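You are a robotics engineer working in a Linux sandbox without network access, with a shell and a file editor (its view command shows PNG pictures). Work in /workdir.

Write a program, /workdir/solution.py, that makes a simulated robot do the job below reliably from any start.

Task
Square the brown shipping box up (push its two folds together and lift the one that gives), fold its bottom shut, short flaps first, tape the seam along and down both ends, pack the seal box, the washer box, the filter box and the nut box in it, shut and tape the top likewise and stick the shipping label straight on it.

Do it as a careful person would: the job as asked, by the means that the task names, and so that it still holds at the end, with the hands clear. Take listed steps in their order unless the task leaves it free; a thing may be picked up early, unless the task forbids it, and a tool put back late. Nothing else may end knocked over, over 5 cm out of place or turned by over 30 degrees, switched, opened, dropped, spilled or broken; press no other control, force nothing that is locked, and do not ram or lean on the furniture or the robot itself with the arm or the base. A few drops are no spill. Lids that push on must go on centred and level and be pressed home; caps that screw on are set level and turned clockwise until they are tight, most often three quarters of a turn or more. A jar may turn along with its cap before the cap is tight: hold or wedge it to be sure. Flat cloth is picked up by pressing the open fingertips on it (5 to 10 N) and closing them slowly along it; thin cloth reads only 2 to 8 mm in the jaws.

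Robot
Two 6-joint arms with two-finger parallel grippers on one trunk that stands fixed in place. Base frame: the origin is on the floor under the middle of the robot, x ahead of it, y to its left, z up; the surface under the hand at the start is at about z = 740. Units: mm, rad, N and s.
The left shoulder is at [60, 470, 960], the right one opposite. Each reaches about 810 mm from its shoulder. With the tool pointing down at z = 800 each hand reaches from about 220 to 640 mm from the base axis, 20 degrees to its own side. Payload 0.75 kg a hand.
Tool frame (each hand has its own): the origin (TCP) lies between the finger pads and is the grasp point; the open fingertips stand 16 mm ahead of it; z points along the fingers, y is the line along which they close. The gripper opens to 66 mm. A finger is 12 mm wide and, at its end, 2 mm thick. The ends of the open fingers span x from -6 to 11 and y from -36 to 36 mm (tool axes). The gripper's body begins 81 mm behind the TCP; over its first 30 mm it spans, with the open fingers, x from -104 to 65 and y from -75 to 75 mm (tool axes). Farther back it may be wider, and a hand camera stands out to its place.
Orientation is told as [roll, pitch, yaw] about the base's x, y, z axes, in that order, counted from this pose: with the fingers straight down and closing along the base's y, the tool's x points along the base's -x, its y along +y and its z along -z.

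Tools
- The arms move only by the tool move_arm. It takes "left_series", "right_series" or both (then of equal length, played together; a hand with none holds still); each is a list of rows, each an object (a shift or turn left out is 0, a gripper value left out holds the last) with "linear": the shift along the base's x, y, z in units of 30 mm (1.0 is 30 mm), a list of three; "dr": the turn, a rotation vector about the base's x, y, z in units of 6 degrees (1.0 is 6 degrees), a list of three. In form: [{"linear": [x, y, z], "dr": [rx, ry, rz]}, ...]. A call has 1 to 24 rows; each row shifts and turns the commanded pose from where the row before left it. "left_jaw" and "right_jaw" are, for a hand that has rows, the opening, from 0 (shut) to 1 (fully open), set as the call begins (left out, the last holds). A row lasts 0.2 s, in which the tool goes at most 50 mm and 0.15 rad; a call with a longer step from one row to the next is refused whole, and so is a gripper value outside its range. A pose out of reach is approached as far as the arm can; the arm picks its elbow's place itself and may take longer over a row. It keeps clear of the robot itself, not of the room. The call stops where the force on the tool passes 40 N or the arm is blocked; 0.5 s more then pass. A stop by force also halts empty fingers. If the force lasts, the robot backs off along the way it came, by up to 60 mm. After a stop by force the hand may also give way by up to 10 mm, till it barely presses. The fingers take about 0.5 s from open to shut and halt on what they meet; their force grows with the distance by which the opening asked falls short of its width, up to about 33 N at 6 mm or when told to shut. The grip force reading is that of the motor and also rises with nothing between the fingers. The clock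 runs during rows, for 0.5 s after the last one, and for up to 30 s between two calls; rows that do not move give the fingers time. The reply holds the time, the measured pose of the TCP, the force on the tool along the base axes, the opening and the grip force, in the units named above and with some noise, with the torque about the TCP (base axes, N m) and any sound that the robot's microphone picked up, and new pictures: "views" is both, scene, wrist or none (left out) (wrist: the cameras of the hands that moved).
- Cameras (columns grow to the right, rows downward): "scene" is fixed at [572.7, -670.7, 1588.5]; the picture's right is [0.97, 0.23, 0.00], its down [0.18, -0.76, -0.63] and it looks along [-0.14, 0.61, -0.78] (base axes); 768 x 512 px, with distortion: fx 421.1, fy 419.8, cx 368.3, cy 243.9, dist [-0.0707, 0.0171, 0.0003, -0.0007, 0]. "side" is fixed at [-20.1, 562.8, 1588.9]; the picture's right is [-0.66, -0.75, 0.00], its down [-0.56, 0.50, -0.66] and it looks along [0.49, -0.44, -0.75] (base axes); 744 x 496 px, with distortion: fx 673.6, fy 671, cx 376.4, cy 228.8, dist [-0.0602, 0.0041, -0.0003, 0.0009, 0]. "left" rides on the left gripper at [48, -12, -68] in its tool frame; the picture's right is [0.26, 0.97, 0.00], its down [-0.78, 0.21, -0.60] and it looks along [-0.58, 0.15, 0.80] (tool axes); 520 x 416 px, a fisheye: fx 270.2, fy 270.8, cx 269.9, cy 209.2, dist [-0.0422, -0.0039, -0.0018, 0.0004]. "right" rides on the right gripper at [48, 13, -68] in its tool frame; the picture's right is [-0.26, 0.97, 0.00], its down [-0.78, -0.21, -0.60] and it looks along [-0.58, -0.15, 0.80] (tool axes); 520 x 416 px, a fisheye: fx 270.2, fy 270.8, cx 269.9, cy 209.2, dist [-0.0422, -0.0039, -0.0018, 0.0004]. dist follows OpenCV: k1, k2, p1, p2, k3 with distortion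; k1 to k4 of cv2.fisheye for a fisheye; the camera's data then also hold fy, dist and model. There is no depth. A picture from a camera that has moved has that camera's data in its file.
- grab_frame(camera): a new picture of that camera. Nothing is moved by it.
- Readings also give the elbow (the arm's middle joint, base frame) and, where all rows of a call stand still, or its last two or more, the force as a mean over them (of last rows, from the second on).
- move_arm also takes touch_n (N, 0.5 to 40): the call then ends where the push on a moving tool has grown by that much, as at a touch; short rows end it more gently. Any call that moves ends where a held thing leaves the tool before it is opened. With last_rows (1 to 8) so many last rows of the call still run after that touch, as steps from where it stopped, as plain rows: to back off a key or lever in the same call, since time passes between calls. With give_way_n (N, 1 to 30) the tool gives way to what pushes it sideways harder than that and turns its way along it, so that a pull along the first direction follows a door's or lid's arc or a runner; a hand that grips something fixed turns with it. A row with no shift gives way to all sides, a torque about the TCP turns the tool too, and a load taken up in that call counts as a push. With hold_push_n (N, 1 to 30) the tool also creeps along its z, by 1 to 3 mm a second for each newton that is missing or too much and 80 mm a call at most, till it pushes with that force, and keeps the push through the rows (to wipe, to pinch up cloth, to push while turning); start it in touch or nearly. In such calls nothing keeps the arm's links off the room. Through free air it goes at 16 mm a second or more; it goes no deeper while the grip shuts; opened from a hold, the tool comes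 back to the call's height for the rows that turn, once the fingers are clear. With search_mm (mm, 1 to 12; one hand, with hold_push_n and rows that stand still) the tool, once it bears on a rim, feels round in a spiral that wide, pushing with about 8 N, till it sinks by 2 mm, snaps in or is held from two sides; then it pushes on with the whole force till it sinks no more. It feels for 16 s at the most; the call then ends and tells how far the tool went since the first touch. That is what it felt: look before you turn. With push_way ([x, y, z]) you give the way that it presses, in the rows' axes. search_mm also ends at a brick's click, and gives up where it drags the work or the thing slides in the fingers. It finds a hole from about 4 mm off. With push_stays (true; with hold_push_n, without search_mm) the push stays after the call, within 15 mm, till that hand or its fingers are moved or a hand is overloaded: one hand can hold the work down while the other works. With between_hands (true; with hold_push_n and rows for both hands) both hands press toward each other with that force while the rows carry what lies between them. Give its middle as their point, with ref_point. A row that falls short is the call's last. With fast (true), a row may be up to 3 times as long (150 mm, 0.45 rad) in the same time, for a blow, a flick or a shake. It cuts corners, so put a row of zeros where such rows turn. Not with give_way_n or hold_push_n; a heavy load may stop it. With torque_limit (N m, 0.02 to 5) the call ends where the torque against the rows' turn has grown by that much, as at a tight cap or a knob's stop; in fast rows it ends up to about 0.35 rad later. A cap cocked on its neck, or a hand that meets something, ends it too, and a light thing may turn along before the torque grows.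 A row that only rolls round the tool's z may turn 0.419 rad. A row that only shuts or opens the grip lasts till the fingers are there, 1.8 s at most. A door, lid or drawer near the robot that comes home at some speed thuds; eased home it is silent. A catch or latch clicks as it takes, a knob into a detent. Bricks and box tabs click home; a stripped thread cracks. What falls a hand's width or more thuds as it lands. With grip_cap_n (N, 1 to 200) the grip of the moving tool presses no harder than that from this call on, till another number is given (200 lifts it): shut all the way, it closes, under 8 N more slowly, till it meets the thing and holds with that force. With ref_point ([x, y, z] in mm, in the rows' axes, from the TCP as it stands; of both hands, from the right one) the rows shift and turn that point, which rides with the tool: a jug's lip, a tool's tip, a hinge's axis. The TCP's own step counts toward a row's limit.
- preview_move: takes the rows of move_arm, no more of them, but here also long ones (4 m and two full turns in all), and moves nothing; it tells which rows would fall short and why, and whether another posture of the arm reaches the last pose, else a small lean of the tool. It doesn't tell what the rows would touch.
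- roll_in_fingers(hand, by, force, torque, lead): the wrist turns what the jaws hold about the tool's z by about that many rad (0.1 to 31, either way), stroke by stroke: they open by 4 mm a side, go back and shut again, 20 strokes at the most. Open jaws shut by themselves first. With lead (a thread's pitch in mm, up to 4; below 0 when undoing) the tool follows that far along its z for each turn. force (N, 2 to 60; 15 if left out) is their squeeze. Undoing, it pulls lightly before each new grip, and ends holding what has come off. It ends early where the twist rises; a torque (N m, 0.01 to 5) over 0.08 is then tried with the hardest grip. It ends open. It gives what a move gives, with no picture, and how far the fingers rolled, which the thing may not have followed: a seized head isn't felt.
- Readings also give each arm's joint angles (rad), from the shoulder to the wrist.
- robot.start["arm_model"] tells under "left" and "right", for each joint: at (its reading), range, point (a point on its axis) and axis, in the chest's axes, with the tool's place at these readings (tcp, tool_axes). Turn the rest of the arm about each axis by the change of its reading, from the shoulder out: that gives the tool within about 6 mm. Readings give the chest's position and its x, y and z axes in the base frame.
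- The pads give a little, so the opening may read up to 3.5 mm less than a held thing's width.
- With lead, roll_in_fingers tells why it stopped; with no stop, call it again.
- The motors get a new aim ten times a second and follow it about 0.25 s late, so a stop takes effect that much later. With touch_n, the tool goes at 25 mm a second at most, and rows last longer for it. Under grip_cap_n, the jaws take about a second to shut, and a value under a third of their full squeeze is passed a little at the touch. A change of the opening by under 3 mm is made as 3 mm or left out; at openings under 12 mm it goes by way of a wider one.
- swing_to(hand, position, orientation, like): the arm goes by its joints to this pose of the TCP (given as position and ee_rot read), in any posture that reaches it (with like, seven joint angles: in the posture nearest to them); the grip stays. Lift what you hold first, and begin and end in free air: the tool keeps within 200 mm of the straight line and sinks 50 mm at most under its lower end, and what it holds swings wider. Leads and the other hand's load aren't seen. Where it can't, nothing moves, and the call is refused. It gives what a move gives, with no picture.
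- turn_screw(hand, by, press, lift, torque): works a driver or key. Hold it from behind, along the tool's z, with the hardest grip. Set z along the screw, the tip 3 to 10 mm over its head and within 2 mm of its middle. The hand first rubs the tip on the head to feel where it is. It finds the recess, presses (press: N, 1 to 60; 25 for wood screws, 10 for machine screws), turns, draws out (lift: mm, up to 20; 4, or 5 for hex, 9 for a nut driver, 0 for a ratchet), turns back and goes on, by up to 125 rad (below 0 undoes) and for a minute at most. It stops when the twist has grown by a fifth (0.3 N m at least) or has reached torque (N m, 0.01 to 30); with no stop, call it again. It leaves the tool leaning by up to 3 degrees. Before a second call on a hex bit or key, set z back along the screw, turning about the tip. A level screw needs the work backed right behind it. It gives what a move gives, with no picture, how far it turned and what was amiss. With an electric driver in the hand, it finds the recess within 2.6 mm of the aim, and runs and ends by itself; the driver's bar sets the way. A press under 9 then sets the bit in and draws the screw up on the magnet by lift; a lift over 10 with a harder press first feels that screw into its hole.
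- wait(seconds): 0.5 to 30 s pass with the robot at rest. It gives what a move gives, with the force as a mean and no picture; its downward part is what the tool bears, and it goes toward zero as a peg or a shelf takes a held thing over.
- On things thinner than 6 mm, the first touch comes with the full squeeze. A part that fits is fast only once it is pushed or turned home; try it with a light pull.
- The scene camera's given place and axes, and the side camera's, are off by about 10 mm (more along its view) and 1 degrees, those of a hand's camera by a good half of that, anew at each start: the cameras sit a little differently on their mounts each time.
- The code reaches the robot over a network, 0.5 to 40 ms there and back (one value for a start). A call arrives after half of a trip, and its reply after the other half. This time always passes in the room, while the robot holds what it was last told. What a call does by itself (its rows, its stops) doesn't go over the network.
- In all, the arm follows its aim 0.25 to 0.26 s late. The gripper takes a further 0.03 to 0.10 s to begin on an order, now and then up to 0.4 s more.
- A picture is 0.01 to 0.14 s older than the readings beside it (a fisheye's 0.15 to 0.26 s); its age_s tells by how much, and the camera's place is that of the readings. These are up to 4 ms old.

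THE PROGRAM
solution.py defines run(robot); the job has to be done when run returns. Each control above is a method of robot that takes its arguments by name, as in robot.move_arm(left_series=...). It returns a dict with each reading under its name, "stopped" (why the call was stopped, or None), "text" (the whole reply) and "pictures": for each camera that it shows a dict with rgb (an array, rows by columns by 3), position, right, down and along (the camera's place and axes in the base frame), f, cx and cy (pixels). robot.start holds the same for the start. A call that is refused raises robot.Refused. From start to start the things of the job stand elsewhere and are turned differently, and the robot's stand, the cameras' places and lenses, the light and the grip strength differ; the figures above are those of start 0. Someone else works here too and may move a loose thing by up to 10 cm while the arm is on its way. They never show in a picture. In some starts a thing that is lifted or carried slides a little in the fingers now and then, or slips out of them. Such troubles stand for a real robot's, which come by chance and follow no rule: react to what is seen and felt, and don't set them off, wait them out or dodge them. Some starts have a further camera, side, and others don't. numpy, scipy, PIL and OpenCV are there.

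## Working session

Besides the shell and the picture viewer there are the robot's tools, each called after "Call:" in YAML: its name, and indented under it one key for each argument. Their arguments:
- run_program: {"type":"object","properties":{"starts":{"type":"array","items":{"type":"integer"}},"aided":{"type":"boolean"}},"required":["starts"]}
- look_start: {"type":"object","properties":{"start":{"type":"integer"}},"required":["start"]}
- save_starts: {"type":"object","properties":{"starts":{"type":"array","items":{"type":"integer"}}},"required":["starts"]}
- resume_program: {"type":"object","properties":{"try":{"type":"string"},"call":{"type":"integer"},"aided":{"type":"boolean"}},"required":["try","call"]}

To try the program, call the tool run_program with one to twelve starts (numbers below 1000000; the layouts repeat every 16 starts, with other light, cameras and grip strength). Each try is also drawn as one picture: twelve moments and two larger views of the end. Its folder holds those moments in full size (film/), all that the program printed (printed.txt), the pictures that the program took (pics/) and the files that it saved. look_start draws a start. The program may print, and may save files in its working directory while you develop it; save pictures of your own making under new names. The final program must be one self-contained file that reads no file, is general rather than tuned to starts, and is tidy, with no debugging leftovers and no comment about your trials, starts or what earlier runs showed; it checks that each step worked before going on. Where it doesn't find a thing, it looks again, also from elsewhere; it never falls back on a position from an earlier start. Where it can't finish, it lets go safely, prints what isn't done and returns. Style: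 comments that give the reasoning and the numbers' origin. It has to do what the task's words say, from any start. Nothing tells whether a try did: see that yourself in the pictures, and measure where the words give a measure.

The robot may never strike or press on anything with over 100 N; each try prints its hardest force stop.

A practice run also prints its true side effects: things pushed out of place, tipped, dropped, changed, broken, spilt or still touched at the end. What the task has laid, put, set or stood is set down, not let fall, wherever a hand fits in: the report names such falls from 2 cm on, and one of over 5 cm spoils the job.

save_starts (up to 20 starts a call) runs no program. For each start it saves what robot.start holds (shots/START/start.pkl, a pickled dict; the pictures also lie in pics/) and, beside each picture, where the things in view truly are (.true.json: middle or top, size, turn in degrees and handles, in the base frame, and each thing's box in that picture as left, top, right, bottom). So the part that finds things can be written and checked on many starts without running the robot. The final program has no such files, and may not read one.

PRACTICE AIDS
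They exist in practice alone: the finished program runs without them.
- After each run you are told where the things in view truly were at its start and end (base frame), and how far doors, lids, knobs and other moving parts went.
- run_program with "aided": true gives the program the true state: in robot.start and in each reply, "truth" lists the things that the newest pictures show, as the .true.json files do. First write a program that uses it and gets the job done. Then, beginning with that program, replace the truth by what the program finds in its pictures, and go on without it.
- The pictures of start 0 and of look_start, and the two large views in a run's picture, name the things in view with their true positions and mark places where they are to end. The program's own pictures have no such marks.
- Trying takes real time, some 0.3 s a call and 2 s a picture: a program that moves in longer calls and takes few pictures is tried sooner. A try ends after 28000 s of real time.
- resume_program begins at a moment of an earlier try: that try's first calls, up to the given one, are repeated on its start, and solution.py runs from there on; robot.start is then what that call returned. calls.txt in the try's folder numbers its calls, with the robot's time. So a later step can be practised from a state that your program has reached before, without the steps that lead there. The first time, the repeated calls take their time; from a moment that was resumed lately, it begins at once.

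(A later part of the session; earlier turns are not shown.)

```bash
cd /workdir; cat src/shapes.py src/motion.py src/seeing.py
```

```text
from vision import *

INNER_L, INNER_W, FLAP, BOARD = 110.0, 75.0, 76.0, 3.5
# Half lengths of walls and flaps, and half heights to the creases: the two ends first, then the two sides.
WALL_HALF, FLAP_HALF, CREASE = vec(75, 75, 110, 110), vec(72.35, 72.35, 107.35, 107.35), vec(47, 47, 51, 51)


def turns(axis, degrees):
    return Rotation.from_rotvec(np.radians(degrees)[:, None] * axis).as_matrix()


def box_slabs(corner, up, down):
    """Walls and flaps (left, right, near, far) about the box's middle, for corner angles and flap angles."""
    n = len(corner)
    c, s, o = np.cos(np.radians(corner)), np.sin(np.radians(corner)), np.zeros(n)
    across, end, x, y = np.column_stack([-c, s, o]), np.column_stack([s, c, o]), np.tile(X, (n, 1)), np.tile(Y, (n, 1))
    out, along = np.stack([-end, end, -y, y], 1), np.stack([across, across, x, x], 1)
    middle = np.stack([-INNER_L * x, INNER_L * x, -INNER_W * across, INNER_W * across], 1) + BOARD / 2 * out
    p, R = [middle], [np.stack([along, out, np.broadcast_to(Z, out.shape)], -1)]
    for way, angles in ((Z, up), (-Z, down)):
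        c, s = np.cos(np.radians(angles))[..., None], np.sin(np.radians(angles))[..., None]
        p.append(middle + CREASE[:, None] * way + FLAP / 2 * (c * way - s * out))
        R.append(np.stack([along, c * out + s * way, c * way - s * out], -1))
    flaps = [(h, BOARD / 2, FLAP / 2) for h in FLAP_HALF]
    return Slabs(np.hstack(p), np.concatenate(R, 1), [(h, BOARD / 2, k) for h, k in zip(WALL_HALF, CREASE)] + 2 * flaps)


LYING = np.column_stack([Y, Z, X])


def lying_box(v):
    """Values: x, y and z of the table under the middle of the wall that lies on it, yaw, corner angle."""
    n = len(v)
    body = box_slabs(v[:, 4], np.zeros((n, 4)), np.zeros((n, 4)))
    body.p = body.p - body.p[:, 2:3] + BOARD / 2 * Y
    return body.moved(v[:, :3], turns(Z, v[:, 3]) @ LYING)


def finger_edges(width):
    """The open fingers' outline as their own camera sees it: the end, the pad's far edge and the back's near edge."""
    lines = []
    for s in (-1, 1):
        y = s * width / 2
        lines += [((-0.6, y, 16), (6.8, y, 16), Z), ((-2.3, y + s * 0.2, 14), (-17.3, y + s * 4.0, -29), -X),
                  ((8.2, y + s * 3.0, 14), (15.1, y + s * 16.5, -19), s * Y)]
    edges = strokes(lines, 1.5)
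    return lambda v: Wire(np.zeros((len(v), 3)), np.tile(np.eye(3), (len(v), 1, 1)), *edges)
from shapes import *

HANDS = ('left', 'right')
# How far each joint trails its command through friction (rad).
PLAY = vec(0.004, 0.010, 0.010, 0.003, 0.004, 0.003)
# The joints' stiffness (N m/rad), from how far each gives under a known load.
STIFFNESS = vec(80, 175, 220, 35, 150, 10)
TIP = vec(2, 0, 16)
# Where each hand's camera is meant to sit, from the robot's description.
MOUNT = {hand: Pose([47.6, -12.5 * s, -68.5], Rotation.from_matrix(np.column_stack(
    [[0.255 * s, 0.967, 0], [-0.776, 0.205 * s, -0.596], [-0.577, 0.151 * s, 0.803]])).as_matrix())
    for hand, s in SIDE.items()}


def capped(v, limit):
    return v * min(1.0, limit / (np.linalg.norm(v) + 1e-9))


def tip_pose(point, R, local=(3, 0, 16)):
    return Pose(np.asarray(point, float) - R @ vec(*local), R)


def nudged(hand, pose, q, change):
    """The pose after a small change of the joint angles q."""
    shift = jacobian(hand, q) @ change
    return Pose(pose.p + 1000 * shift[:3], from_rotvec(shift[3:]) @ pose.R)


class Rig:
    def __init__(self, robot):
        self.robot = robot
        self.reply = robot.start
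        self.offsets = {h: np.zeros(6) for h in HANDS}
        self.mount = dict(MOUNT)
        self.slack = (10.0, 3.0)
        self.aim = {h: self.pose(h) for h in HANDS}
        self.lead = {h: np.zeros(6) for h in HANDS}
        self.heard = ''

    def pose(self, hand):
        R = Rotation.from_euler('xyz', self.reply[hand + '_ee_rot']).as_matrix() @ TOOL_DOWN
        return nudged(hand, Pose(self.reply[hand + '_position'], R), self.joints(hand), self.offsets[hand])

    def force(self, hand):
        return vec(*self.reply[hand + '_force'])

    def width(self, hand):
        return self.reply[hand + '_gripper_width']

    def joints(self, hand):
        return np.delete(self.reply[hand + '_joint angles'], 2)

    def solve(self, hand, pose):
        return joints_for(hand, pose, np.sign(self.joints(hand)[4]))[0]

    def loaded(self, hand, pose, *loads):
        """What to command for the soft arm to stand at `pose` while it exerts (force, point of the tool) pairs."""
        q = self.solve(hand, pose)
        at, axes, points = forward(hand, q)
        torque = sum(np.cross(axes, at @ point - points) @ force / 1000 for force, point in loads)
        bent = forward(hand, q + torque / STIFFNESS)[0]
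        return Pose(pose.p + bent.p - at.p, bent.R)

    def anchor(self, *hands):
        for hand in hands:
            self.aim[hand] = self.pose(hand)

    def _rows(self, hand, path):
        def command(pose, q, lead):
            return nudged(hand, pose, q, PLAY * lead - self.offsets[hand])

        q, lead = self.solve(hand, self.aim[hand]), self.lead[hand]
        at, rows = command(self.aim[hand], q, lead), []
        for pose in path:
            q_next = self.solve(hand, pose)
            lead, q = np.clip(lead + wrap(q_next - q) / 0.003, -1, 1), q_next
            to = command(pose, q, lead)
            step, spin = to.p - at.p, rotvec(to.R @ at.R.T)
            step *= min(1, 49.5 / (np.linalg.norm(step) + 1e-9))
            spin *= min(1, 0.149 / (np.linalg.norm(spin) + 1e-9))
            rows.append({'linear': (step / 30).tolist(), 'dr': (np.degrees(spin) / 6).tolist()})
            at = Pose(at.p + step, from_rotvec(spin) @ at.R)
        self.aim[hand], self.lead[hand] = path[-1], lead
        return rows

    def play(self, paths, jaws=None, **options):
        """Runs lists of poses, one a row; returns why the robot stopped early, or None."""
        count = max(len(p) for p in paths.values())
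        paths = {h: list(p) + [p[-1]] * (count - len(p)) for h, p in paths.items()}
        for first in range(0, count, 24):
            args = dict(options)
            for hand, path in paths.items():
                args[hand + '_series'] = self._rows(hand, path[first:first + 24])
                if jaws and hand in jaws:
                    args[hand + '_jaw'] = float(np.clip(jaws[hand] / 66, 0, 1))
            self.reply = self.robot.move_arm(**args)
            self.heard += str(self.reply.get('heard', ''))
            short = [key + ': ' + str(self.reply[key]) for key in self.reply if ' hand ' in key and 'reach' in key]
            if self.reply['stopped'] or short:
                for hand in paths:
                    if self.reply['stopped']:
                        self.lead[hand] = np.zeros(6)
                    if self.reply['stopped'] or any(text.startswith(hand) for text in short):
                        self.anchor(hand)
                return self.reply['stopped'] or short[0]
        return None

    def move(self, left=None, right=None, step=30.0, jaws=None, rest=0, **options):
        """Straight moves through the given poses (one or a list a hand), both hands in step."""
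        ways = {h: ([w] if isinstance(w, Pose) else list(w)) for h, w in zip(HANDS, (left, right)) if w is not None}
        for h in (jaws or {}):
            ways.setdefault(h, [self.aim[h]])
        paths = {h: [] for h in ways}
        at = {h: self.aim[h] for h in ways}
        for k in range(max(len(w) for w in ways.values())):
            to = {h: w[min(k, len(w) - 1)] for h, w in ways.items()}
            n = max(max(np.linalg.norm(to[h].p - at[h].p) / step,
                        np.linalg.norm(rotvec(to[h].R @ at[h].R.T)) / min(0.12, step / 150)) for h in ways)
            n = max(1, int(np.ceil(n - 1e-6)))
            for h in ways:
                paths[h] += [at[h].towards(to[h], (i + 1) / n) for i in range(n)]
            at = to
        for h in ways:
            paths[h] += [at[h]] * rest
        return self.play(paths, jaws, **options)

    def travel(self, left=None, right=None, jaws=None, **options):
        """A move through free air with the joints turning evenly, which keeps the wrists from stretching straight."""
        ways = {h: ([w] if isinstance(w, Pose) else list(w)) for h, w in zip(HANDS, (left, right)) if w is not None}
        paths = {}
        for hand, way in ways.items():
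            q = [self.solve(hand, pose) for pose in [self.aim[hand]] + way]
            path = []
            for a, b in zip(q, q[1:]):
                fine = [forward(hand, a + (b - a) * s)[0] for s in np.linspace(0, 1, 9)]
                need = max(max(np.linalg.norm(v.p - u.p) / 42, np.linalg.norm(rotvec(v.R @ u.R.T)) / 0.13)
                           for u, v in zip(fine, fine[1:]))
                n = max(1, int(np.ceil(max(8 * need, np.abs(b - a).max() / 0.2))))
                path += [forward(hand, a + (b - a) * (i + 1) / n)[0] for i in range(n)]
            paths[hand] = path
        return self.play(paths, jaws, **options)

    def swing(self, hand, pose, bent):
        """Goes by the joints into the posture with the wrist bent the given way, which rows cannot change."""
        q = joints_for(hand, pose, bent)[0]
        read = nudged(hand, pose, q, -self.offsets[hand])
        angles = Rotation.from_matrix(read.R @ TOOL_DOWN).as_euler('xyz')
        self.reply = self.robot.swing_to(hand=hand, position=read.p.tolist(), orientation=angles.tolist(),
                                         like=np.insert(q, 2, 0.0).tolist())
        self.aim[hand], self.lead[hand] = pose, np.zeros(6)
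        return self.reply['stopped']

    def reach(self, left=None, right=None, within=2.5, **options):
        """A move through free air, made good from the readings until the hands stand where they should."""
        goals = {h: (w if isinstance(w, Pose) else w[-1]) for h, w in zip(HANDS, (left, right)) if w is not None}
        stop = self.move(left, right, **options)
        for _ in range(3):
            self.anchor(*goals)
            off = {h: g for h, g in goals.items() if np.linalg.norm(self.pose(h).p - g.p) > within
                   or np.linalg.norm(rotvec(self.pose(h).R @ g.R.T)) > within / 100}
            if stop or not off:
                break
            stop = self.move(**off, step=10)
        self.anchor(*goals)
        return stop

    def wait(self, seconds):
        self.reply = self.robot.wait(seconds=seconds)

    def look(self, *hands):
        """Pictures from the hands' cameras, once the arms have come to rest."""
        self.wait(0.5)
        views = [View(self.robot.grab_frame(camera=h)['pictures'][h], self.slack) for h in hands]
        for hand, view in zip(hands, views):
            view.pose = self.pose(hand) @ self.mount[hand]
        return views

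    def compliance(self, hand, pose, point=TIP):
        """How far (mm) a point of the tool gives for each newton on it."""
        at, axes, points = forward(hand, self.solve(hand, pose))
        J = np.cross(axes, at @ point - points).T
        return J @ (J / STIFFNESS).T / 1000

    def push(self, paths, forces, limit=18.0, gain=0.6, step=8.0, every=2):
        """Leads the fingertips along paths against a load. The expected forces are fed forward, and what the
        tips still lag behind is turned into more force, up to `limit` newtons."""
        trim = {h: np.zeros(3) for h in paths}
        count = len(next(iter(paths.values())))
        for first in range(0, count, every):
            ways = {}
            for h in paths:
                ways[h] = []
                for pose, force in list(zip(paths[h], forces[h]))[first:first + every]:
                    ways[h].append(self.loaded(h, pose, (capped(force + trim[h], limit), TIP)))
            stop = self.move(**ways, step=step)
            if stop:
                return stop
            for h in paths:
                k = min(first + every, count) - 1
                lag = paths[h][k] @ TIP - self.pose(h) @ TIP
                # Joint friction takes up about 3 mm, which is no sign of a missing force.
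                more = np.linalg.solve(self.compliance(h, paths[h][k]) + np.eye(3), lag)
                trim[h] = capped(forces[h][k] + trim[h] + gain * more, limit) - forces[h][k]
        return None
from scipy.optimize import least_squares
from boxwork import *


class Trouble(Exception):
    """A step that cannot be finished."""


def within_reach(hand, pose, spare=20.0):
    short = max(0, spare - joints_for(hand, pose)[1])
    return pose.shifted(short * unit(SHOULDER[hand] - pose @ vec(0, 0, -HAND)))


def vantage(hand, target, distance, azimuth, dip, roll=0.0):
    """The hand placed so that its camera has the target in the upper half of the picture, clear of the fingers."""
    R = hand_axes(azimuth, dip, roll)
    ray = R @ MOUNT[hand].R @ unit([0, -0.22, 1])
    return within_reach(hand, Pose(np.asarray(target, float) - distance * ray - R @ MOUNT[hand].p, R))


OPEN = {'left': 66, 'right': 66}
# Azimuth, dip and roll of the looks at the flat box that tell most about the joints' zero points.
CALIBRATION_LOOKS = {'left': ((-60, 55, -90), (-80, 55, 0), (-100, 65, 0), (-20, 55, 90)),
                     'right': ((20, 55, -90), (100, 65, 0), (80, 55, 45), (80, 55, 135))}
FLAT = 2.0


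def lying_frame(values):
    return Pose(values[:3], turn(Z, values[3]))


def flat_middle(values):
    return lying_frame(values) @ vec(0, -INNER_W, 8)


def find_flat_box(rig):
    """Looks over the middle of the table from both sides, then from other heights."""
    for distance, dip in ((420, 72), (500, 80), (360, 62)):
        rig.travel(left=vantage('left', [440, 40, TABLE], distance, -70, dip),
                   right=vantage('right', [440, -40, TABLE], distance, 70, dip), jaws=OPEN)
        views = rig.look(*HANDS)
        paints = [view.cardboard() for view in views]
        start = likeliest(views, paints, lying_box, vec(450, 75, TABLE, 0, FLAT), vec(180, 260, 0, 45, 0))
        fit = Fit(views, paints, lying_box, start, [50, 50, 0, 20, 0], reaches=(30, 20, 12, 6, 4, 3))
        if fit.quality > 0.7:
            return fit.x
    raise Trouble('the flat box was not found')


def calibrate(rig, flat):
    """The joints' zero points are off by a degree or two and the cameras by millimetres. The fingertips show how each
    camera sits, and the flat box, seen from eight sides, shows the joints' errors. Returns the box, or None if the
    looks disagree because it was moved meanwhile."""
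    looks, pictures = [], {h: [] for h in HANDS}
    for k in range(4):
        rig.travel(**{h: vantage(h, flat_middle(flat), 330, *CALIBRATION_LOOKS[h][k]) for h in HANDS}, jaws=OPEN)
        for hand, view in zip(HANDS, rig.look(*HANDS)):
            view.slack *= 3
            fit = Fit([view], [view.cardboard()], lying_box, flat, np.zeros(5), reaches=(30, 20, 12, 6, 4, 3))
            pictures[hand].append(view)
            if fit.quality > 0.7:
                looks.append((hand, rig.pose(hand), rig.joints(hand), fit.poses[0], np.linalg.cholesky(fit.information).T))
    if min(sum(look[0] == h for look in looks) for h in HANDS) < 3:
        return None
    mounts = {}
    for hand, views in pictures.items():
        # In the mean of the pictures the fingers stay dark and everything behind them is grey.
        view = views[0].showing(np.mean([v.rgb for v in views], 0), (6.0, 0.6))
        view.pose = MOUNT[hand]
        fit = Fit([view], [ramp(view.light, 85, 55)], finger_edges(66), [0], [0], reaches=(30, 20, 12, 6, 3))
        mounts[hand] = fit.poses[0], np.linalg.cholesky(fit.information).T
    size = np.r_[np.tile(np.r_[np.radians([0.6, 0.4, 0.5, 1.5, 1.5, 2.5]), 5, 5, 5, np.radians([0.6] * 3)], 2), 30, 30, 5]

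    def unpack(u):
        p = u * size
        return {'left': p[:12], 'right': p[12:24]}, flat + [p[24], p[25], 0, p[26], 0]

    def misfit(u):
        arms, box = unpack(u)
        back, rows = lying_frame(flat) @ lying_frame(box).inv(), []
        for hand, pose, q, seen, weight in looks:
            eye = back @ nudged(hand, pose, q, arms[hand][:6]) @ corrected(mounts[hand][0], arms[hand][6:])
            rows.append(weight @ np.r_[eye.p - seen.p, rotvec(eye.R @ seen.R.T)])
        return np.concatenate(rows + [mounts[h][1] @ arms[h][6:] for h in HANDS] + [u])

    result = least_squares(misfit, np.zeros(27), loss='soft_l1', f_scale=2)
    arms, box = unpack(result.x)
    rig.note('calibration n %d chi %.2f max %.1f' % (len(looks), np.sqrt(np.mean(result.fun ** 2)), np.abs(result.fun).max()),
             [np.degrees(arms[h][:6]) for h in HANDS], box)
    if np.sqrt(np.mean(result.fun ** 2)) > 2:
        return None
    for hand in HANDS:
        rig.offsets[hand] = rig.offsets[hand] + arms[hand][:6]
        rig.mount[hand] = corrected(mounts[hand][0], arms[hand][6:])
    rig.slack = (1.5, 0.3)
    rig.anchor(*HANDS)
    return box
```

```bash
cd /workdir; cat src/boxwork.py src/closing.py src/packing.py src/taping.py
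```

```text
from motion import *

# The box: half sizes over the walls, flap length, and the hinges' places from its middle (mm).
HALF_L, HALF_W, HALF_H, FLAP, BOARD = 113.5, 78.5, 52.75, 76.0, 3.5
TABLE = 740.0
SPOT, SPOT_YAW = vec(395, -28), -32.0


def hand_axes(azimuth, dip, roll=0.0):
    return tool_axes(heading(azimuth, dip), heading(azimuth + 90)) @ turn(Z, roll)


def touching(point, normal, R, width=0.0):
    """Tool pose whose fingertips, `width` apart, just touch the plane through `point` with this outward normal."""
    reach = 6 * abs(R[:, 0] @ normal) + (2 + width / 2) * abs(R[:, 1] @ normal)
    return tip_pose(point + normal * reach, R, (2, 0, 16))


def clamp_pose(box, side, spot, across, prefer, squeeze, flip=1):
    """Open fingertips on an end wall: at `spot` and lined up along `across` (box axes), leaning towards `prefer`."""
    out, y = box.R[:, 0] * side, box.R @ across
    lean = np.cross(y, out)
    angle = np.clip(np.arctan2(prefer @ lean, -prefer @ out), -0.8, 0.8)
    R = tool_axes(-out * np.cos(angle) + lean * np.sin(angle), y * flip)
    return touching(box @ vec(side * (HALF_L - squeeze), *spot), out, R)


def flap_pose(top, out, hinge, along, angle, radius, R, sink=0.0):
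    """Fingertips on the outer face of a flap folded inward by `angle`; `out` and `hinge` are in the top's axes."""
    a = np.radians(angle)
    normal = np.cos(a) * out + np.sin(a) * Z
    point = hinge + along + radius * (np.cos(a) * Z - np.sin(a) * out) + (BOARD / 2 - sink) * normal
    return touching(top @ point, top.R @ normal, R)
from boxwork import *

LONG_HINGE, SHORT_HINGE = vec(0, 76.75, -1.75), vec(111.75, 0, -5.75)
# The long flaps are worked a little off the middle, towards the left arm, which has less reach to spare.
ALONG = -20.0


def hinge_of(out):
    return out * (abs(out[0]) * SHORT_HINGE[0] + abs(out[1]) * LONG_HINGE[1]) + Z * (SHORT_HINGE[2] if out[0] else LONG_HINGE[2])


def flap_axes(out, angle):
    """Direction from hinge to edge, and outer normal, of a flap folded inward by `angle` (axes of the top)."""
    a = np.radians(angle)
    return np.cos(a) * Z - np.sin(a) * out, np.cos(a) * out + np.sin(a) * Z


def short_pose(hand, angle):
    """Shut fingertips on the outer face of the short flap on that hand's side. Both hands lean 15 degrees towards the
    right shoulder, which lifts the bulky end of the camera mount over the upright long flaps and spares the right arm's
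    reach; the tips go 24 mm the other way, so that the grippers' racks pass between the long flaps."""
    if hand == 'left':
        R = turn(X, 15) @ hand_axes(0, np.interp(angle, [90, 150], [66, 82]), -90)
    else:
        R = turn(X, np.interp(angle, [20, 60], [25, 15])) @ hand_axes(180, np.interp(angle, [90, 150], [82, 86]), 90)
    out = -SIDE[hand] * X
    up, normal = flap_axes(out, angle)
    radius = np.interp(angle, [0, 50], [58, 46])
    return touching(hinge_of(out) + radius * up + BOARD / 2 * normal + 24 * Y, normal, R)


def long_pose(hand, angle):
    """Shut fingertips on the outer face of the long flap on that hand's side."""
    out = SIDE[hand] * Y
    R = hand_axes(5, 61) if hand == 'left' else hand_axes(95, 56)
    up, normal = flap_axes(out, angle)
    radius = np.interp(angle, [30, 90], [62, 48])
    return touching(hinge_of(out) + ALONG * X + radius * up + BOARD / 2 * normal, normal, R)


def pinch_pose(angle):
    """Left hand astride the far flap."""
    upright = Pose([ALONG - 3, 76.75, 50], hand_axes(0, np.interp(angle, [-25, -10], [55, 68])))
    return upright.turned(turn(X, angle), LONG_HINGE)


def back_stop(gap):
    return touching(vec(ALONG, -HALF_W - gap, -16), -Y, hand_axes(90, 57))


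def crease_force(angle, rest, full):
    """A crease is elastic over the first 45 degrees and then yields at about the same moment."""
    return full * np.clip((angle - rest) / 35, 0, 1)


def fold_short_flaps(rig, top, rests, depth):
    at = lambda angle: {h: top[h] @ short_pose(h, angle[h]) for h in HANDS}
    start = at({h: rests[h] - 16 for h in HANDS})
    rig.travel(**{h: p.shifted(55 * Z) for h, p in start.items()}, jaws={h: 0 for h in HANDS})
    rig.reach(**{h: p.shifted(35 * Z) for h, p in start.items()})
    rig.reach(**start, step=12)
    angles = {h: np.r_[np.linspace(rests[h] - 4, depth, 14), depth, depth] for h in HANDS}
    paths = {h: [top[h] @ short_pose(h, a) for a in angles[h]] for h in HANDS}
    forces = {h: [-top[h].R @ flap_axes(-SIDE[h] * X, a)[1] * crease_force(a, rests[h], 7) for a in angles[h]]
              for h in HANDS}
    rig.push(paths, forces, limit=15)
    rig.note('deep')
    rig.robot.wait(seconds=6)
    rig.move(**{h: [top[h] @ short_pose(h, 120), top[h] @ short_pose(h, 90), (top[h] @ short_pose(h, 90)).shifted(85 * Z)] for h in HANDS}, step=15)


def pinch_far_flap(rig, top, angle):
    pose = top @ pinch_pose(angle)
    clear = pose.shifted(55 * top.R @ flap_axes(Y, angle)[0])
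    rig.travel(left=clear.shifted(max(0, top.p[2] + 115 - clear.p[2]) * Z), jaws={'left': 44})
    rig.reach(left=clear)
    rig.reach(left=pose, step=15)
    rig.move(jaws={'left': 0}, rest=3)


def leave_far_flap(rig, top, angle):
    rig.move(jaws={'left': 40}, rest=2)
    rig.anchor('left')
    clear = rig.aim['left'].shifted(55 * top.R @ flap_axes(Y, angle)[0])
    rig.move(left=[clear, clear.shifted(max(0, top.p[2] + 115 - clear.p[2]) * Z)], step=20)


def fold_near_flap(rig, top, rest):
    """The left hand holds the far flap. It gives by a centimetre, and the box with it, so the right hand follows."""
    T, across = top['right'], top['right'].R[:, 1]
    hold = rig.pose('left')
    start = T @ long_pose('right', rest - 14)
    beside = start.shifted(-across * np.interp(rest, [-30, 0], [30, 5]))
    rig.travel(right=beside.shifted((T.p[2] + 115 - beside.p[2]) * Z), jaws={'right': 0})
    rig.reach(right=[beside, start], step=20)
    angle, shift = rest - 8, 0.0
    for _ in range(16):
        to = min(90, angle + 15)
        force = -T.R @ flap_axes(-Y, to)[1] * crease_force(to, rest, 9)
        rig.move(right=rig.loaded('right', (T @ long_pose('right', to)).shifted(shift * across), (force, TIP)),
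                 left=rig.loaded('left', hold, (-across * (force @ across), np.zeros(3))), step=8)
        shift = (rig.pose('left').p - hold.p) @ across
        _, y, z = T.inv() @ (rig.pose('right') @ TIP) - hinge_of(-Y) - shift * Y
        angle = np.degrees(np.arctan2(y, z) + np.arcsin(min(1, 6 / np.hypot(y, z))))
        rig.note('near to %.0f a %.0f shift %.0f' % (to, angle, shift))
        if to == 90:
            break
    rig.robot.wait(seconds=2)
    rig.move(right=[(T @ long_pose('right', a)).shifted(shift * across) for a in (70, 45, 20)]
             + [(T @ back_stop(30)).shifted(70 * Z)], left=hold, step=15)


def fold_far_flap(rig, top, rest):
    """The right hand, which is stiff that way, backs the near wall."""
    T, across = top['left'], top['left'].R[:, 1]
    start = T @ long_pose('left', rest - 16)
    beside = start.shifted(across * np.interp(rest, [-30, 0], [25, 5]))
    rig.travel(left=beside.shifted((T.p[2] + 115 - beside.p[2]) * Z), right=(top['right'] @ back_stop(25)).shifted(30 * Z),
               jaws={'left': 0, 'right': 60})
    rig.reach(left=[beside, start], right=top['right'] @ back_stop(15), step=20)
    rig.move(right=top['right'] @ back_stop(-3), step=6)
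    angles = np.r_[np.arange(rest - 4, 85, 11), 90, 90, 90]
    rig.push({'left': [T @ long_pose('left', a) for a in angles]},
             {'left': [-T.R @ flap_axes(Y, a)[1] * crease_force(a, rest, 8) for a in angles]}, limit=15, every=1)
    rig.note('far down')
    rig.robot.wait(seconds=2)
    rig.move(left=[T @ long_pose('left', a) for a in (75, 55, 35)] + [(T @ long_pose('left', 25)).shifted(40 * Z)], step=15)
    rig.move(right=(top['right'] @ back_stop(50)).shifted(70 * Z))
from closing import *

ITEMS = {'seal': (75, 56, 36), 'washer': (80, 50, 40), 'filter': (70, 45, 34), 'nut': (80, 52, 38)}
FLOOR = -98.5
# x, y, height of the underside over the floor, azimuth, lean, dip of the fingers, grip's place along the item
SLOTS = {'seal': (23, -32, 0, -90, -6, 76, 0), 'washer': (0, 41, 0, 0, 15, 76, 0),
         'filter': (-34, -32, 3, -90, 6, 76, 0), 'nut': (0, -28, 36, -90, 0, 76, 0)}
PACKING_SPOT = vec(380, -5)


def item_grip(name):
    """The hand in the axes of an item, whose origin is the middle of its top."""
    dip, along = SLOTS[name][5:]
    return tip_pose(vec(along, 0, -13), hand_axes(0, dip), TIP)


def slot_pose(name):
    x, y, lift, azimuth, lean = SLOTS[name][:5]
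    _, width, height = ITEMS[name]
    level = Pose([x, y, FLOOR + lift + height + 2], turn(Z, azimuth))
    lean *= np.sign(level.R[:, 0] @ (X + Y))
    return level @ Pose().turned(turn(X, lean), vec(0, -np.sign(lean) * width / 2, -height))


def pick_pose(item, name):
    """Of the two ways round and a few leans, the grip that is most upright and well within reach."""
    def cost(pose, lean):
        q, spare = joints_for('left', pose.shifted(40 * Z))
        return abs(lean) + 2 * max(0, 15 - spare) + 3 * abs(q[5])

    options = [(item @ Pose(R=turn(Z, way) @ turn(X, lean)) @ item_grip(name), lean)
               for way in (0, 180) for lean in (0, 5, -5, 10, -10, 15, -15)]
    return min(options, key=lambda option: cost(*option))[0]


def over_flaps(pose):
    return Pose([*pose.p[:2], TABLE + 222], pose.R)


def pick_item(rig, grip):
    back = lambda d: grip.shifted(d * Z)
    rig.reach(left=back(25), within=1.5, jaws={'left': 66})
    rig.reach(left=grip, step=8)
    rig.move(jaws={'left': 0}, rest=4, grip_cap_n=14)
    rig.move(left=back(50), step=15)


def place_item(rig, top, name):
    slot = top @ slot_pose(name) @ item_grip(name)
    rig.reach(left=slot.shifted(55 * Z), step=20)
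    rig.reach(left=slot, step=8, within=2)
    rig.move(jaws={'left': rig.width('left') + 8}, rest=3)
    rig.move(left=[slot @ Pose(-25 * Z), over_flaps(slot @ Pose(-25 * Z))], step=25)
from closing import *

# The gun's axes: origin in the roller's middle, x away from the handle, y towards the roll, z along the axles.
GUN_GRIP = Pose([-190, 33, -3], tool_axes(heading(0, 52), -Y))


def gun_at(x, z, tilt, y=0.0):
    """The gun in the top's axes with its roller across the seam; at tilt 0 the handle stands straight up."""
    forward = heading(0, 90 - tilt)
    return Pose([x, y, z], np.column_stack([forward, np.cross(-Y, forward), -Y]))


def straddle(z, x=-82.0):
    """Open fingertips on both long flaps, astride the seam at the left end."""
    return tip_pose(vec(x, 0, z + 2.7), hand_axes(0, 63), TIP)


def side_hold(z):
    """Shut fingertips on the far flap, clear of the tape's track."""
    return tip_pose(vec(-75, 60, z), hand_axes(-60, 48, -90), TIP)


def hold_flaps(rig, top):
    rig.travel(left=top @ straddle(95), jaws={'left': 66})
    rig.reach(left=top @ straddle(58))
    for z, force in ((25, 6), (0, 12)):
        rig.move(left=rig.loaded('left', top @ straddle(z), (-force * Z, TIP)), step=6)


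def take_gun(rig, gun):
    grip = gun @ GUN_GRIP
    rig.reach(right=grip.shifted(40 * Z), jaws={'right': 55})
    rig.reach(right=grip, step=10)
    rig.move(jaws={'right': 0}, rest=4, grip_cap_n=200)
    rig.move(right=grip.shifted(50 * Z), step=12)


def roll(rig, top, grip, points, step=6):
    for p in points:
        rig.move(right=top @ gun_at(*p) @ grip, step=step)
        rig.gunlog(top, grip)


def lay_tape(rig, top, grip):
    T = top['right']
    rig.reach(right=T @ gun_at(148, -57, 0) @ grip)
    roll(rig, T, grip, [(110, -57, 0), (78, -57, 0), (78, -35, 0, -3), (90, -15, 0, -4), (100, 8, 0, -4), (98, 14, 5, -4),
                        (85, -6, 10, -6), (40, -6, 15, -8), (-10, -6, 20, -8)])
    L = top['left']
    rig.move(left=L @ straddle(25, -95), step=8)
    rig.anchor('left')
    rig.move(left=L @ side_hold(30), jaws={'left': 0})
    rig.reach(left=L @ side_hold(15))
    rig.move(left=rig.loaded('left', L @ side_hold(0), (-9 * Z, TIP)), step=6)
    roll(rig, T, grip, [(-50, -8, 25, -8), (-95, -8, 35, -8), (-125, -6, 45, -8), (-147, 2, 53, -3), (-147, -10, 53, -2),
                        (-115, -10, 53, -2), (-88, -10, 53, -2), (-88, -45, 53, -2), (-150, -48, 45, -2)])
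    roll(rig, T, grip, [(-160, 30, 30), (-160, 75, 25)], step=15)
```

```bash
cd /workdir; cat dev.py tools.py
```

```text
import sys, pickle, os, builtins
sys.path.insert(0,'/workdir/src')
from motion import *
np.set_printoptions(precision=1,suppress=True,linewidth=200)
_log=open('log.txt','a') if os.path.exists('.link') else sys.stdout
def P(*a): builtins.print(*a,file=_log,flush=True)
def f1(v): return '['+' '.join('%.1f'%x for x in v)+']'
def f0(v): return '['+' '.join('%.0f'%x for x in v)+']'
def st(rig,tag='',hands=HANDS):
    for h in hands:
        m=rig.pose(h);c=rig.aim[h]
        P(tag,h[0],'t%.0f'%rig.reply['t'],f0(m.p),'e',f1(m.p-c.p),'%.1f'%np.degrees(np.linalg.norm(rotvec(m.R@c.R.T))),'F',f0(rig.force(h)),'w%.1f'%rig.width(h),'q5 %.2f'%rig.joints(h)[4])
    extra(rig)
def extra(rig):
    skip=('t:','left_','right_','chest','right joints','left joints')
    for l in rig.reply['text'].split('\n'):
        if not l.startswith(skip): P('   >>',l[:200])
def things(r): return {t['name'].replace('brown shipping box ',''):t for t in r.get('truth',[])}
def boxst(r,tag=''):
    T=things(r)
    nm=lambda k:(k[0]+'W' if k.endswith('wall') else k[0]+k.split()[1][0])
    s=' '.join('%s=%.0f'%(nm(k),T[k]['now']) for k in sorted(T,key=lambda k:nm(k)[1] if 'now' in T[k] else '') if 'now' in T[k])
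    b=T.get('brown shipping box',{})
    P('   BOX',tag,b.get('centre'),b.get('yaw'),b.get('tilt'),s)
def save_state(rig,name='end',**more):
    pickle.dump(dict(aim={h:(rig.aim[h].p,rig.aim[h].R) for h in HANDS},lead=rig.lead,t=rig.reply['t'],more=more),open(name+'.pkl','wb'))
def load_state(rig,run,name='end'):
    s=pickle.load(open(f'/workdir/runs/{run}/{name}.pkl','rb'))
    rig.aim={h:Pose(*s['aim'][h]) for h in HANDS}; rig.lead=s['lead']
    return s['more']
def spat(az,dip,sgn,w=66):
    z=heading(az,dip); up=heading(az,dip-90)
    return tool_axes(z,sgn*up), vec(2,-sgn*(w/2+1),16)
def boxpts(x0,x1,y0,y1,z0,z1): return [(x,y,z) for x in (x0,(x0+x1)/2,x1) for y in (y0,(y0+y1)/2,y1) for z in (z0,z1)]
BODY=np.array(boxpts(-20,20,-75,75,-107,-81)+boxpts(-32,22,-28,28,-140,-107)+boxpts(-30,30,-30,30,-230,-140)+boxpts(-30,30,-30,30,-200,-170)+boxpts(-110,-55,-25,25,-145,-98)+boxpts(42,66,-25,25,-92,-66),float)
def feas(hand,pose,bent=1):
    q,sp=joints_for(hand,pose,bent)
    W=pose@BODY
    plat=np.min(np.maximum(W[:,0]-170,W[:,2]-833))
    return 'q '+' '.join('%.2f'%v for v in q)+' lim %.2f spare %.0f plat %.0f low %.0f'%(min((q-JOINT_LOW).min(),(JOINT_HIGH-q).min()),sp,plat,W[:,2].min()-740)
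def rep(rig,tag,loc={}):
    P(tag,' '.join('%s %s F%s'%(h[0].upper(),f1(rig.pose(h)@loc[h]),f0(rig.force(h))) for h in loc)); extra(rig); bx(rig)
def bx(rig):
    T=things(rig.reply); b=T.get('brown shipping box',{})
    P('     ',b.get('centre'),b.get('yaw'),b.get('tilt'),' '.join('%s=%.0f'%(k[0]+k.split()[1][0],T[k]['now']) for k in sorted(T,key=lambda k:(k.split()+[''])[1]+k) if 'now' in T[k] and (abs(T[k]['now'])>.5)))
CAM={h:Pose([48,-12.5*SIDE[h],-68],Rotation.from_matrix(np.column_stack([[0.26*SIDE[h],0.966,0],[-0.776,0.207*SIDE[h],-0.596],[-0.576,0.154*SIDE[h],0.803]])).as_matrix()) for h in HANDS}
def view_pose(hand,eye,target,R):
    """tool of orientation R placed so that its camera is at eye"""
    return Pose(np.asarray(eye,float)-R@CAM[hand].p,R)
from boxwork import *
def true_box(rig,look=True):
    if look:
        rig.robot.grab_frame(camera='side'); rig.robot.grab_frame(camera='scene'); rig.reply=rig.robot.wait(seconds=0.5)
    T=things(rig.reply); T['front wall']=T.get('brown shipping box')
    m={'front wall':(0,-76.75,0),'back wall':(0,76.75,0),'left wall':(111.75,0,0),'right wall':(-111.75,0,0)}
    for w,(x,y,h) in {'front':(0,-76.75,51),'back':(0,76.75,51),'left':(111.75,0,47),'right':(-111.75,0,47)}.items():
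        for e,s in (('top',1),('bottom',-1)):
            t=T.get(f'{w} {e} flap')
            if t:
                a=np.radians(t['now']); o=unit([x,y,0]); m[f'{w} {e} flap']=vec(x,y,s*h)+38*(np.cos(a)*s*Z-np.sin(a)*o)
    ks=[k for k in m if T.get(k)]
    A=np.array([m[k] for k in ks],float); Bp=np.array([T[k]['centre'] for k in ks],float)
    R=Rotation.align_vectors(Bp-Bp.mean(0),A-A.mean(0))[0].as_matrix()
    B=Pose(Bp.mean(0)-R@A.mean(0),R)
    P('   truebox',f1(B.p),'L',np.round(R[:,0],2).tolist(),'H',np.round(R[:,2],2).tolist(),'n',len(ks),'res %.1f'%np.abs(B@A-Bp).max())
    return B
def true_top(B):
    d=B.R[:,0]*np.sign(-B.R[1,0]); return Pose(B.p+HALF_H*Z,turn(Z,np.degrees(np.arctan2(d[1],d[0]))))
def check(hand,path,bent=1):
    Q=[joints_for(hand,p,bent) for p in path]; q=np.array([a for a,b in Q]); W=np.vstack([p@BODY for p in path])
    return '%s spare %.0f q3 %.2f..%.2f q4 %.2f..%.2f q5 %.2f..%.2f plat %.0f low %.0f'%(hand,min(b for a,b in Q),q[:,3].min(),q[:,3].max(),q[:,4].min(),q[:,4].max(),q[:,5].min(),q[:,5].max(),np.maximum(W[:,0]-170,W[:,2]-833).min(),W[:,2].min())
def true_box(rig,look=True):
    """box pose from the truth, shear taken out"""
    if look:
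        rig.robot.grab_frame(camera='side'); rig.robot.grab_frame(camera='scene'); rig.reply=rig.robot.wait(seconds=0.5)
    T=things(rig.reply); T['front wall']=T.get('brown shipping box')
    th=np.radians(T['left wall']['now'] if T.get('left wall') else 180-T['back wall']['now'] if T.get('back wall') else 90)
    w=vec(-np.cos(th),np.sin(th),0); nl=vec(np.sin(th),np.cos(th),0)
    ctr={'front':-76.75*w,'back':76.75*w,'left':111.75*X,'right':-111.75*X}; out={'front':-Y,'back':Y,'left':nl,'right':-nl}
    m={k+' wall':c for k,c in ctr.items()}
    for k,h in {'front':51,'back':51,'left':47,'right':47}.items():
        for e,s in (('top',1),('bottom',-1)):
            t=T.get(f'{k} {e} flap')
            if t:
                a=np.radians(t['now']); m[f'{k} {e} flap']=ctr[k]+s*h*Z+38*(np.cos(a)*s*Z-np.sin(a)*out[k])
    ks=[k for k in m if T.get(k)]
    A=np.array([m[k] for k in ks],float); Bp=np.array([T[k]['centre'] for k in ks],float)
    R=Rotation.align_vectors(Bp-Bp.mean(0),A-A.mean(0))[0].as_matrix()
    B=Pose(Bp.mean(0)-R@A.mean(0),R); B.shear=np.degrees(th)
    P('   box',f0(B.p),'az %.1f'%np.degrees(np.arctan2(R[1,0],R[0,0])),'H',np.round(R[:,2],2).tolist(),'sh %.0f'%B.shear,' '.join('%s=%.0f'%(k[0]+k.split()[1][0],T[k]['now']) for k in sorted(T,key=lambda k:(k.split()+[''])[1]+k) if k.endswith('flap') and abs(T[k]['now'])>.5))
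    return B
def _surf(x0,x1,y0,y1,z0,z1,d=8):
    g=np.stack(np.meshgrid(*[np.linspace(a,b,int((b-a)/d)+2) for a,b in ((x0,x1),(y0,y1),(z0,z1))],indexing='ij'),-1).reshape(-1,3)
    return g[(g[:,0]==x0)|(g[:,0]==x1)|(g[:,1]==y0)|(g[:,1]==y1)|(g[:,2]==z0)|(g[:,2]==z1)]
HULL=np.vstack([_surf(-20,20,-75,75,-107,-81),_surf(-32,22,-28,28,-140,-107),_surf(-30,30,-30,30,-230,-140),_surf(-110,-55,-25,25,-145,-98),_surf(42,66,-25,25,-92,-66)])
def fingers(w):
    return np.array([(2+sx*(6+0.17*(16-z)),sy*(w/2+k*(2+0.27*(16-z))),z) for z in np.arange(16,-82,-8) for sx in (-1,0,1) for sy in (-1,1) for k in (0,1)])
def hull(pose,w=66): return pose@np.vstack([HULL,fingers(w)])
def gap(A,B):
    from scipy.spatial import cKDTree
    return cKDTree(A).query(B)[0].min()
class DRig(Rig):
    """logs command and readings for a stiffness fit"""
    def play(self,paths,jaws=None,**o):
        r=Rig.play(self,paths,jaws,**o)
        if r: P('   STOP',r)
        with open('moves.pkl','ab') as f:
            for h in paths: pickle.dump((h,self.aim[h].p,self.aim[h].R,self.lead[h],self.pose(h).p,self.pose(h).R,self.joints(h),self.force(h),self.reply[h+'_moment'],r),f)
        return r
def lagger(rig,T):
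    def lag(tag): P(tag,' '.join('%s @%s e%s F%s'%(h[0],f0(T.inv()@(rig.pose(h)@vec(2,0,16))),f0(T.R.T@(rig.pose(h).p-rig.aim[h].p)),f0(T.R.T@rig.force(h))) for h in HANDS)); extra(rig); true_box(rig,False)
    return lag
def look_pose(hand,target,dist,az,dip,roll=0):
    """tool pose whose camera looks at target from that direction, picture upright-ish (tool closing axis level)"""
    R=hand_axes(az,dip,roll); c=R@CAM[hand].R[:,2]
    return view_pose(hand,np.asarray(target,float)-dist*c,target,R)
def true_state(rig,look=True):
    B=true_box(rig,look); T=true_top(B); I=things(rig.reply); up='top' if T.p[2]<880 else 'bottom'; A={}
    for k,t in I.items():
        if k.endswith(up+' flap'):
            c=T.inv()@vec(*t['centre'])
            A[('near' if c[1]<0 else 'far') if k.split()[0] in('front','back') else ('left' if c[0]<0 else 'right')]=t['now']
    return T,A
def _note(self,tag,*more):
    if more: return P(tag,*more)
    P(tag,' '.join('%s e%s F%s'%(h[0],f0(self.pose(h).p-self.aim[h].p),f0(self.force(h))) for h in HANDS))
    try: true_box(self,False)
    except Exception as e: pass
Rig.note=_note
def slabs(A,items=()):
    """(name, pose, half sizes) in the top frame"""
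    from closing import hinge_of,flap_axes
    S=[]
    for k,o in {'left':-X,'right':X,'near':-Y,'far':Y}.items():
        t=np.cross(Z,o); half=113.5 if o[1] else 78.5
        S.append((k+'W',Pose(hinge_of(o)*[1,1,0]+vec(0,0,-52.75 if o[1] else -54.75),np.column_stack([t,Z,np.cross(t,Z)])),vec(half,52.75 if o[1] else 50.75,1.75)))
        if k in A:
            up,n=flap_axes(o,A[k]); S.append((k,Pose(hinge_of(o)+38*up,np.column_stack([t,up,np.cross(t,up)])),vec(107.35 if o[1] else 72.35,38,1.75)))
    return S+list(items)
def clear(pts,S):
    out={}
    for n,p,h in S:
        q=np.abs(p.inv()@pts)-h; out[n]=(np.linalg.norm(np.maximum(q,0),axis=1)+np.minimum(q.max(1),0)).min()
    return out
def cl(pts,S,skip=(),lim=25): return ' '.join('%s:%.0f'%(k,v) for k,v in clear(pts,S).items() if v<lim and k not in skip)
HULL=np.vstack([_surf(-20,20,-75,75,-107,-81,4),_surf(-32,22,-28,28,-140,-107),_surf(-30,30,-30,30,-230,-140),_surf(-110,-55,-25,25,-145,-98,4),_surf(42,66,-25,25,-92,-66,4)])
def fingers(w):
    return np.array([(2+sx*(6+0.17*(16-z)),sy*(w/2+k*(2+0.27*(16-z))),z) for z in np.arange(16,-82,-3) for sx in (-1,0,1) for sy in (-1,1) for k in (0,1)])
def _gunlog(self,T,G):
    import exp3; exp3.gunlog(self,T,G)
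Rig.gunlog=_gunlog

def fingers(w):
    return np.array([(3+sx*(4.7+min(0.28*(16-z),17)),sy*(w/2+k*(2.1+min(0.37*(16-z),24))),z) for z in np.arange(16,-82,-3) for sx in (-1,0,1) for sy in (-1,1) for k in (0,1)])
import json,pickle,sys
import numpy as np, cv2
def load(n): return pickle.load(open(f'/workdir/shots/{n}/start.pkl','rb'))
def truth(n):
    out={}
    import glob
    for f in glob.glob(f'/workdir/shots/{n}/pics/*.true.json'):
        for t in json.load(open(f))['things']: out.setdefault(t['name'],t)
    return out
def montage(ims,cols,scale=1.0):
    h=max(i.shape[0] for i in ims); w=max(i.shape[1] for i in ims)
    rows=(len(ims)+cols-1)//cols
    M=np.zeros((rows*h,cols*w,3),np.uint8)
    for k,i in enumerate(ims):
        M[(k//cols)*h:(k//cols)*h+i.shape[0],(k%cols)*w:(k%cols)*w+i.shape[1]]=i
    if scale!=1: M=cv2.resize(M,None,fx=scale,fy=scale,interpolation=cv2.INTER_AREA if scale<1 else cv2.INTER_CUBIC)
    return M
def save(p,rgb): cv2.imwrite(p,rgb[...,::-1])
def rd(p): return cv2.imread(p)[...,::-1].copy()
def label(im,t):
    im=im.copy(); cv2.putText(im,str(t),(4,16),0,0.55,(0,0,0),3); cv2.putText(im,str(t),(4,16),0,0.55,(255,255,0),1); return im
sys.path.insert(0,'/workdir/src')
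from geo import *
def plane_view(cam,o,u,v,w,h,s):
    """o: top-left, u: right dir, v: down dir, s px/mm"""
    a,b=np.meshgrid(np.arange(int(w*s))/s,np.arange(int(h*s))/s)
    return cam.resample(np.asarray(o,float)+a[...,None]*np.asarray(u,float)+b[...,None]*np.asarray(v,float))
def grid(im,s,x0,y0,sx=1,sy=1,d=20):
    im=im.copy(); o=im.copy()
    for k in range(0,int(im.shape[1]/s)+1,d):
        cv2.line(o,(int(k*s),0),(int(k*s),im.shape[0]),(0,255,255),1); cv2.putText(im,str(x0+sx*k),(int(k*s)+2,12),0,0.4,(255,255,0),1); cv2.putText(o,str(x0+sx*k),(int(k*s)+2,12),0,0.4,(255,255,0),1)
    for k in range(0,int(im.shape[0]/s)+1,d):
        cv2.line(o,(0,int(k*s)),(im.shape[1],int(k*s)),(0,255,255),1); cv2.putText(im,str(y0+sy*k),(2,int(k*s)+12),0,0.4,(255,255,0),1); cv2.putText(o,str(y0+sy*k),(2,int(k*s)+12),0,0.4,(255,255,0),1)
    return cv2.addWeighted(im,0.7,o,0.3,0)
def gamma(im,g=0.6): return (255*(im/255.)**g).astype(np.uint8)
def marks(view,fit,v=0,s=1.0,crop=None):
    im=cv2.resize(gamma(view.rgb,0.75),None,fx=s,fy=s,interpolation=cv2.INTER_CUBIC)
    for uv,rim,good,tr in zip(*fit.marks[v]):
        if np.abs(uv).max()<5000: cv2.circle(im,tuple(np.round(((uv+.5)*s-.5)*16).astype(int)),20,((0,255,0) if rim else (0,255,255)) if good else ((255,0,0) if rim else (255,0,255)),-1,cv2.LINE_AA,4)
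    return im
```

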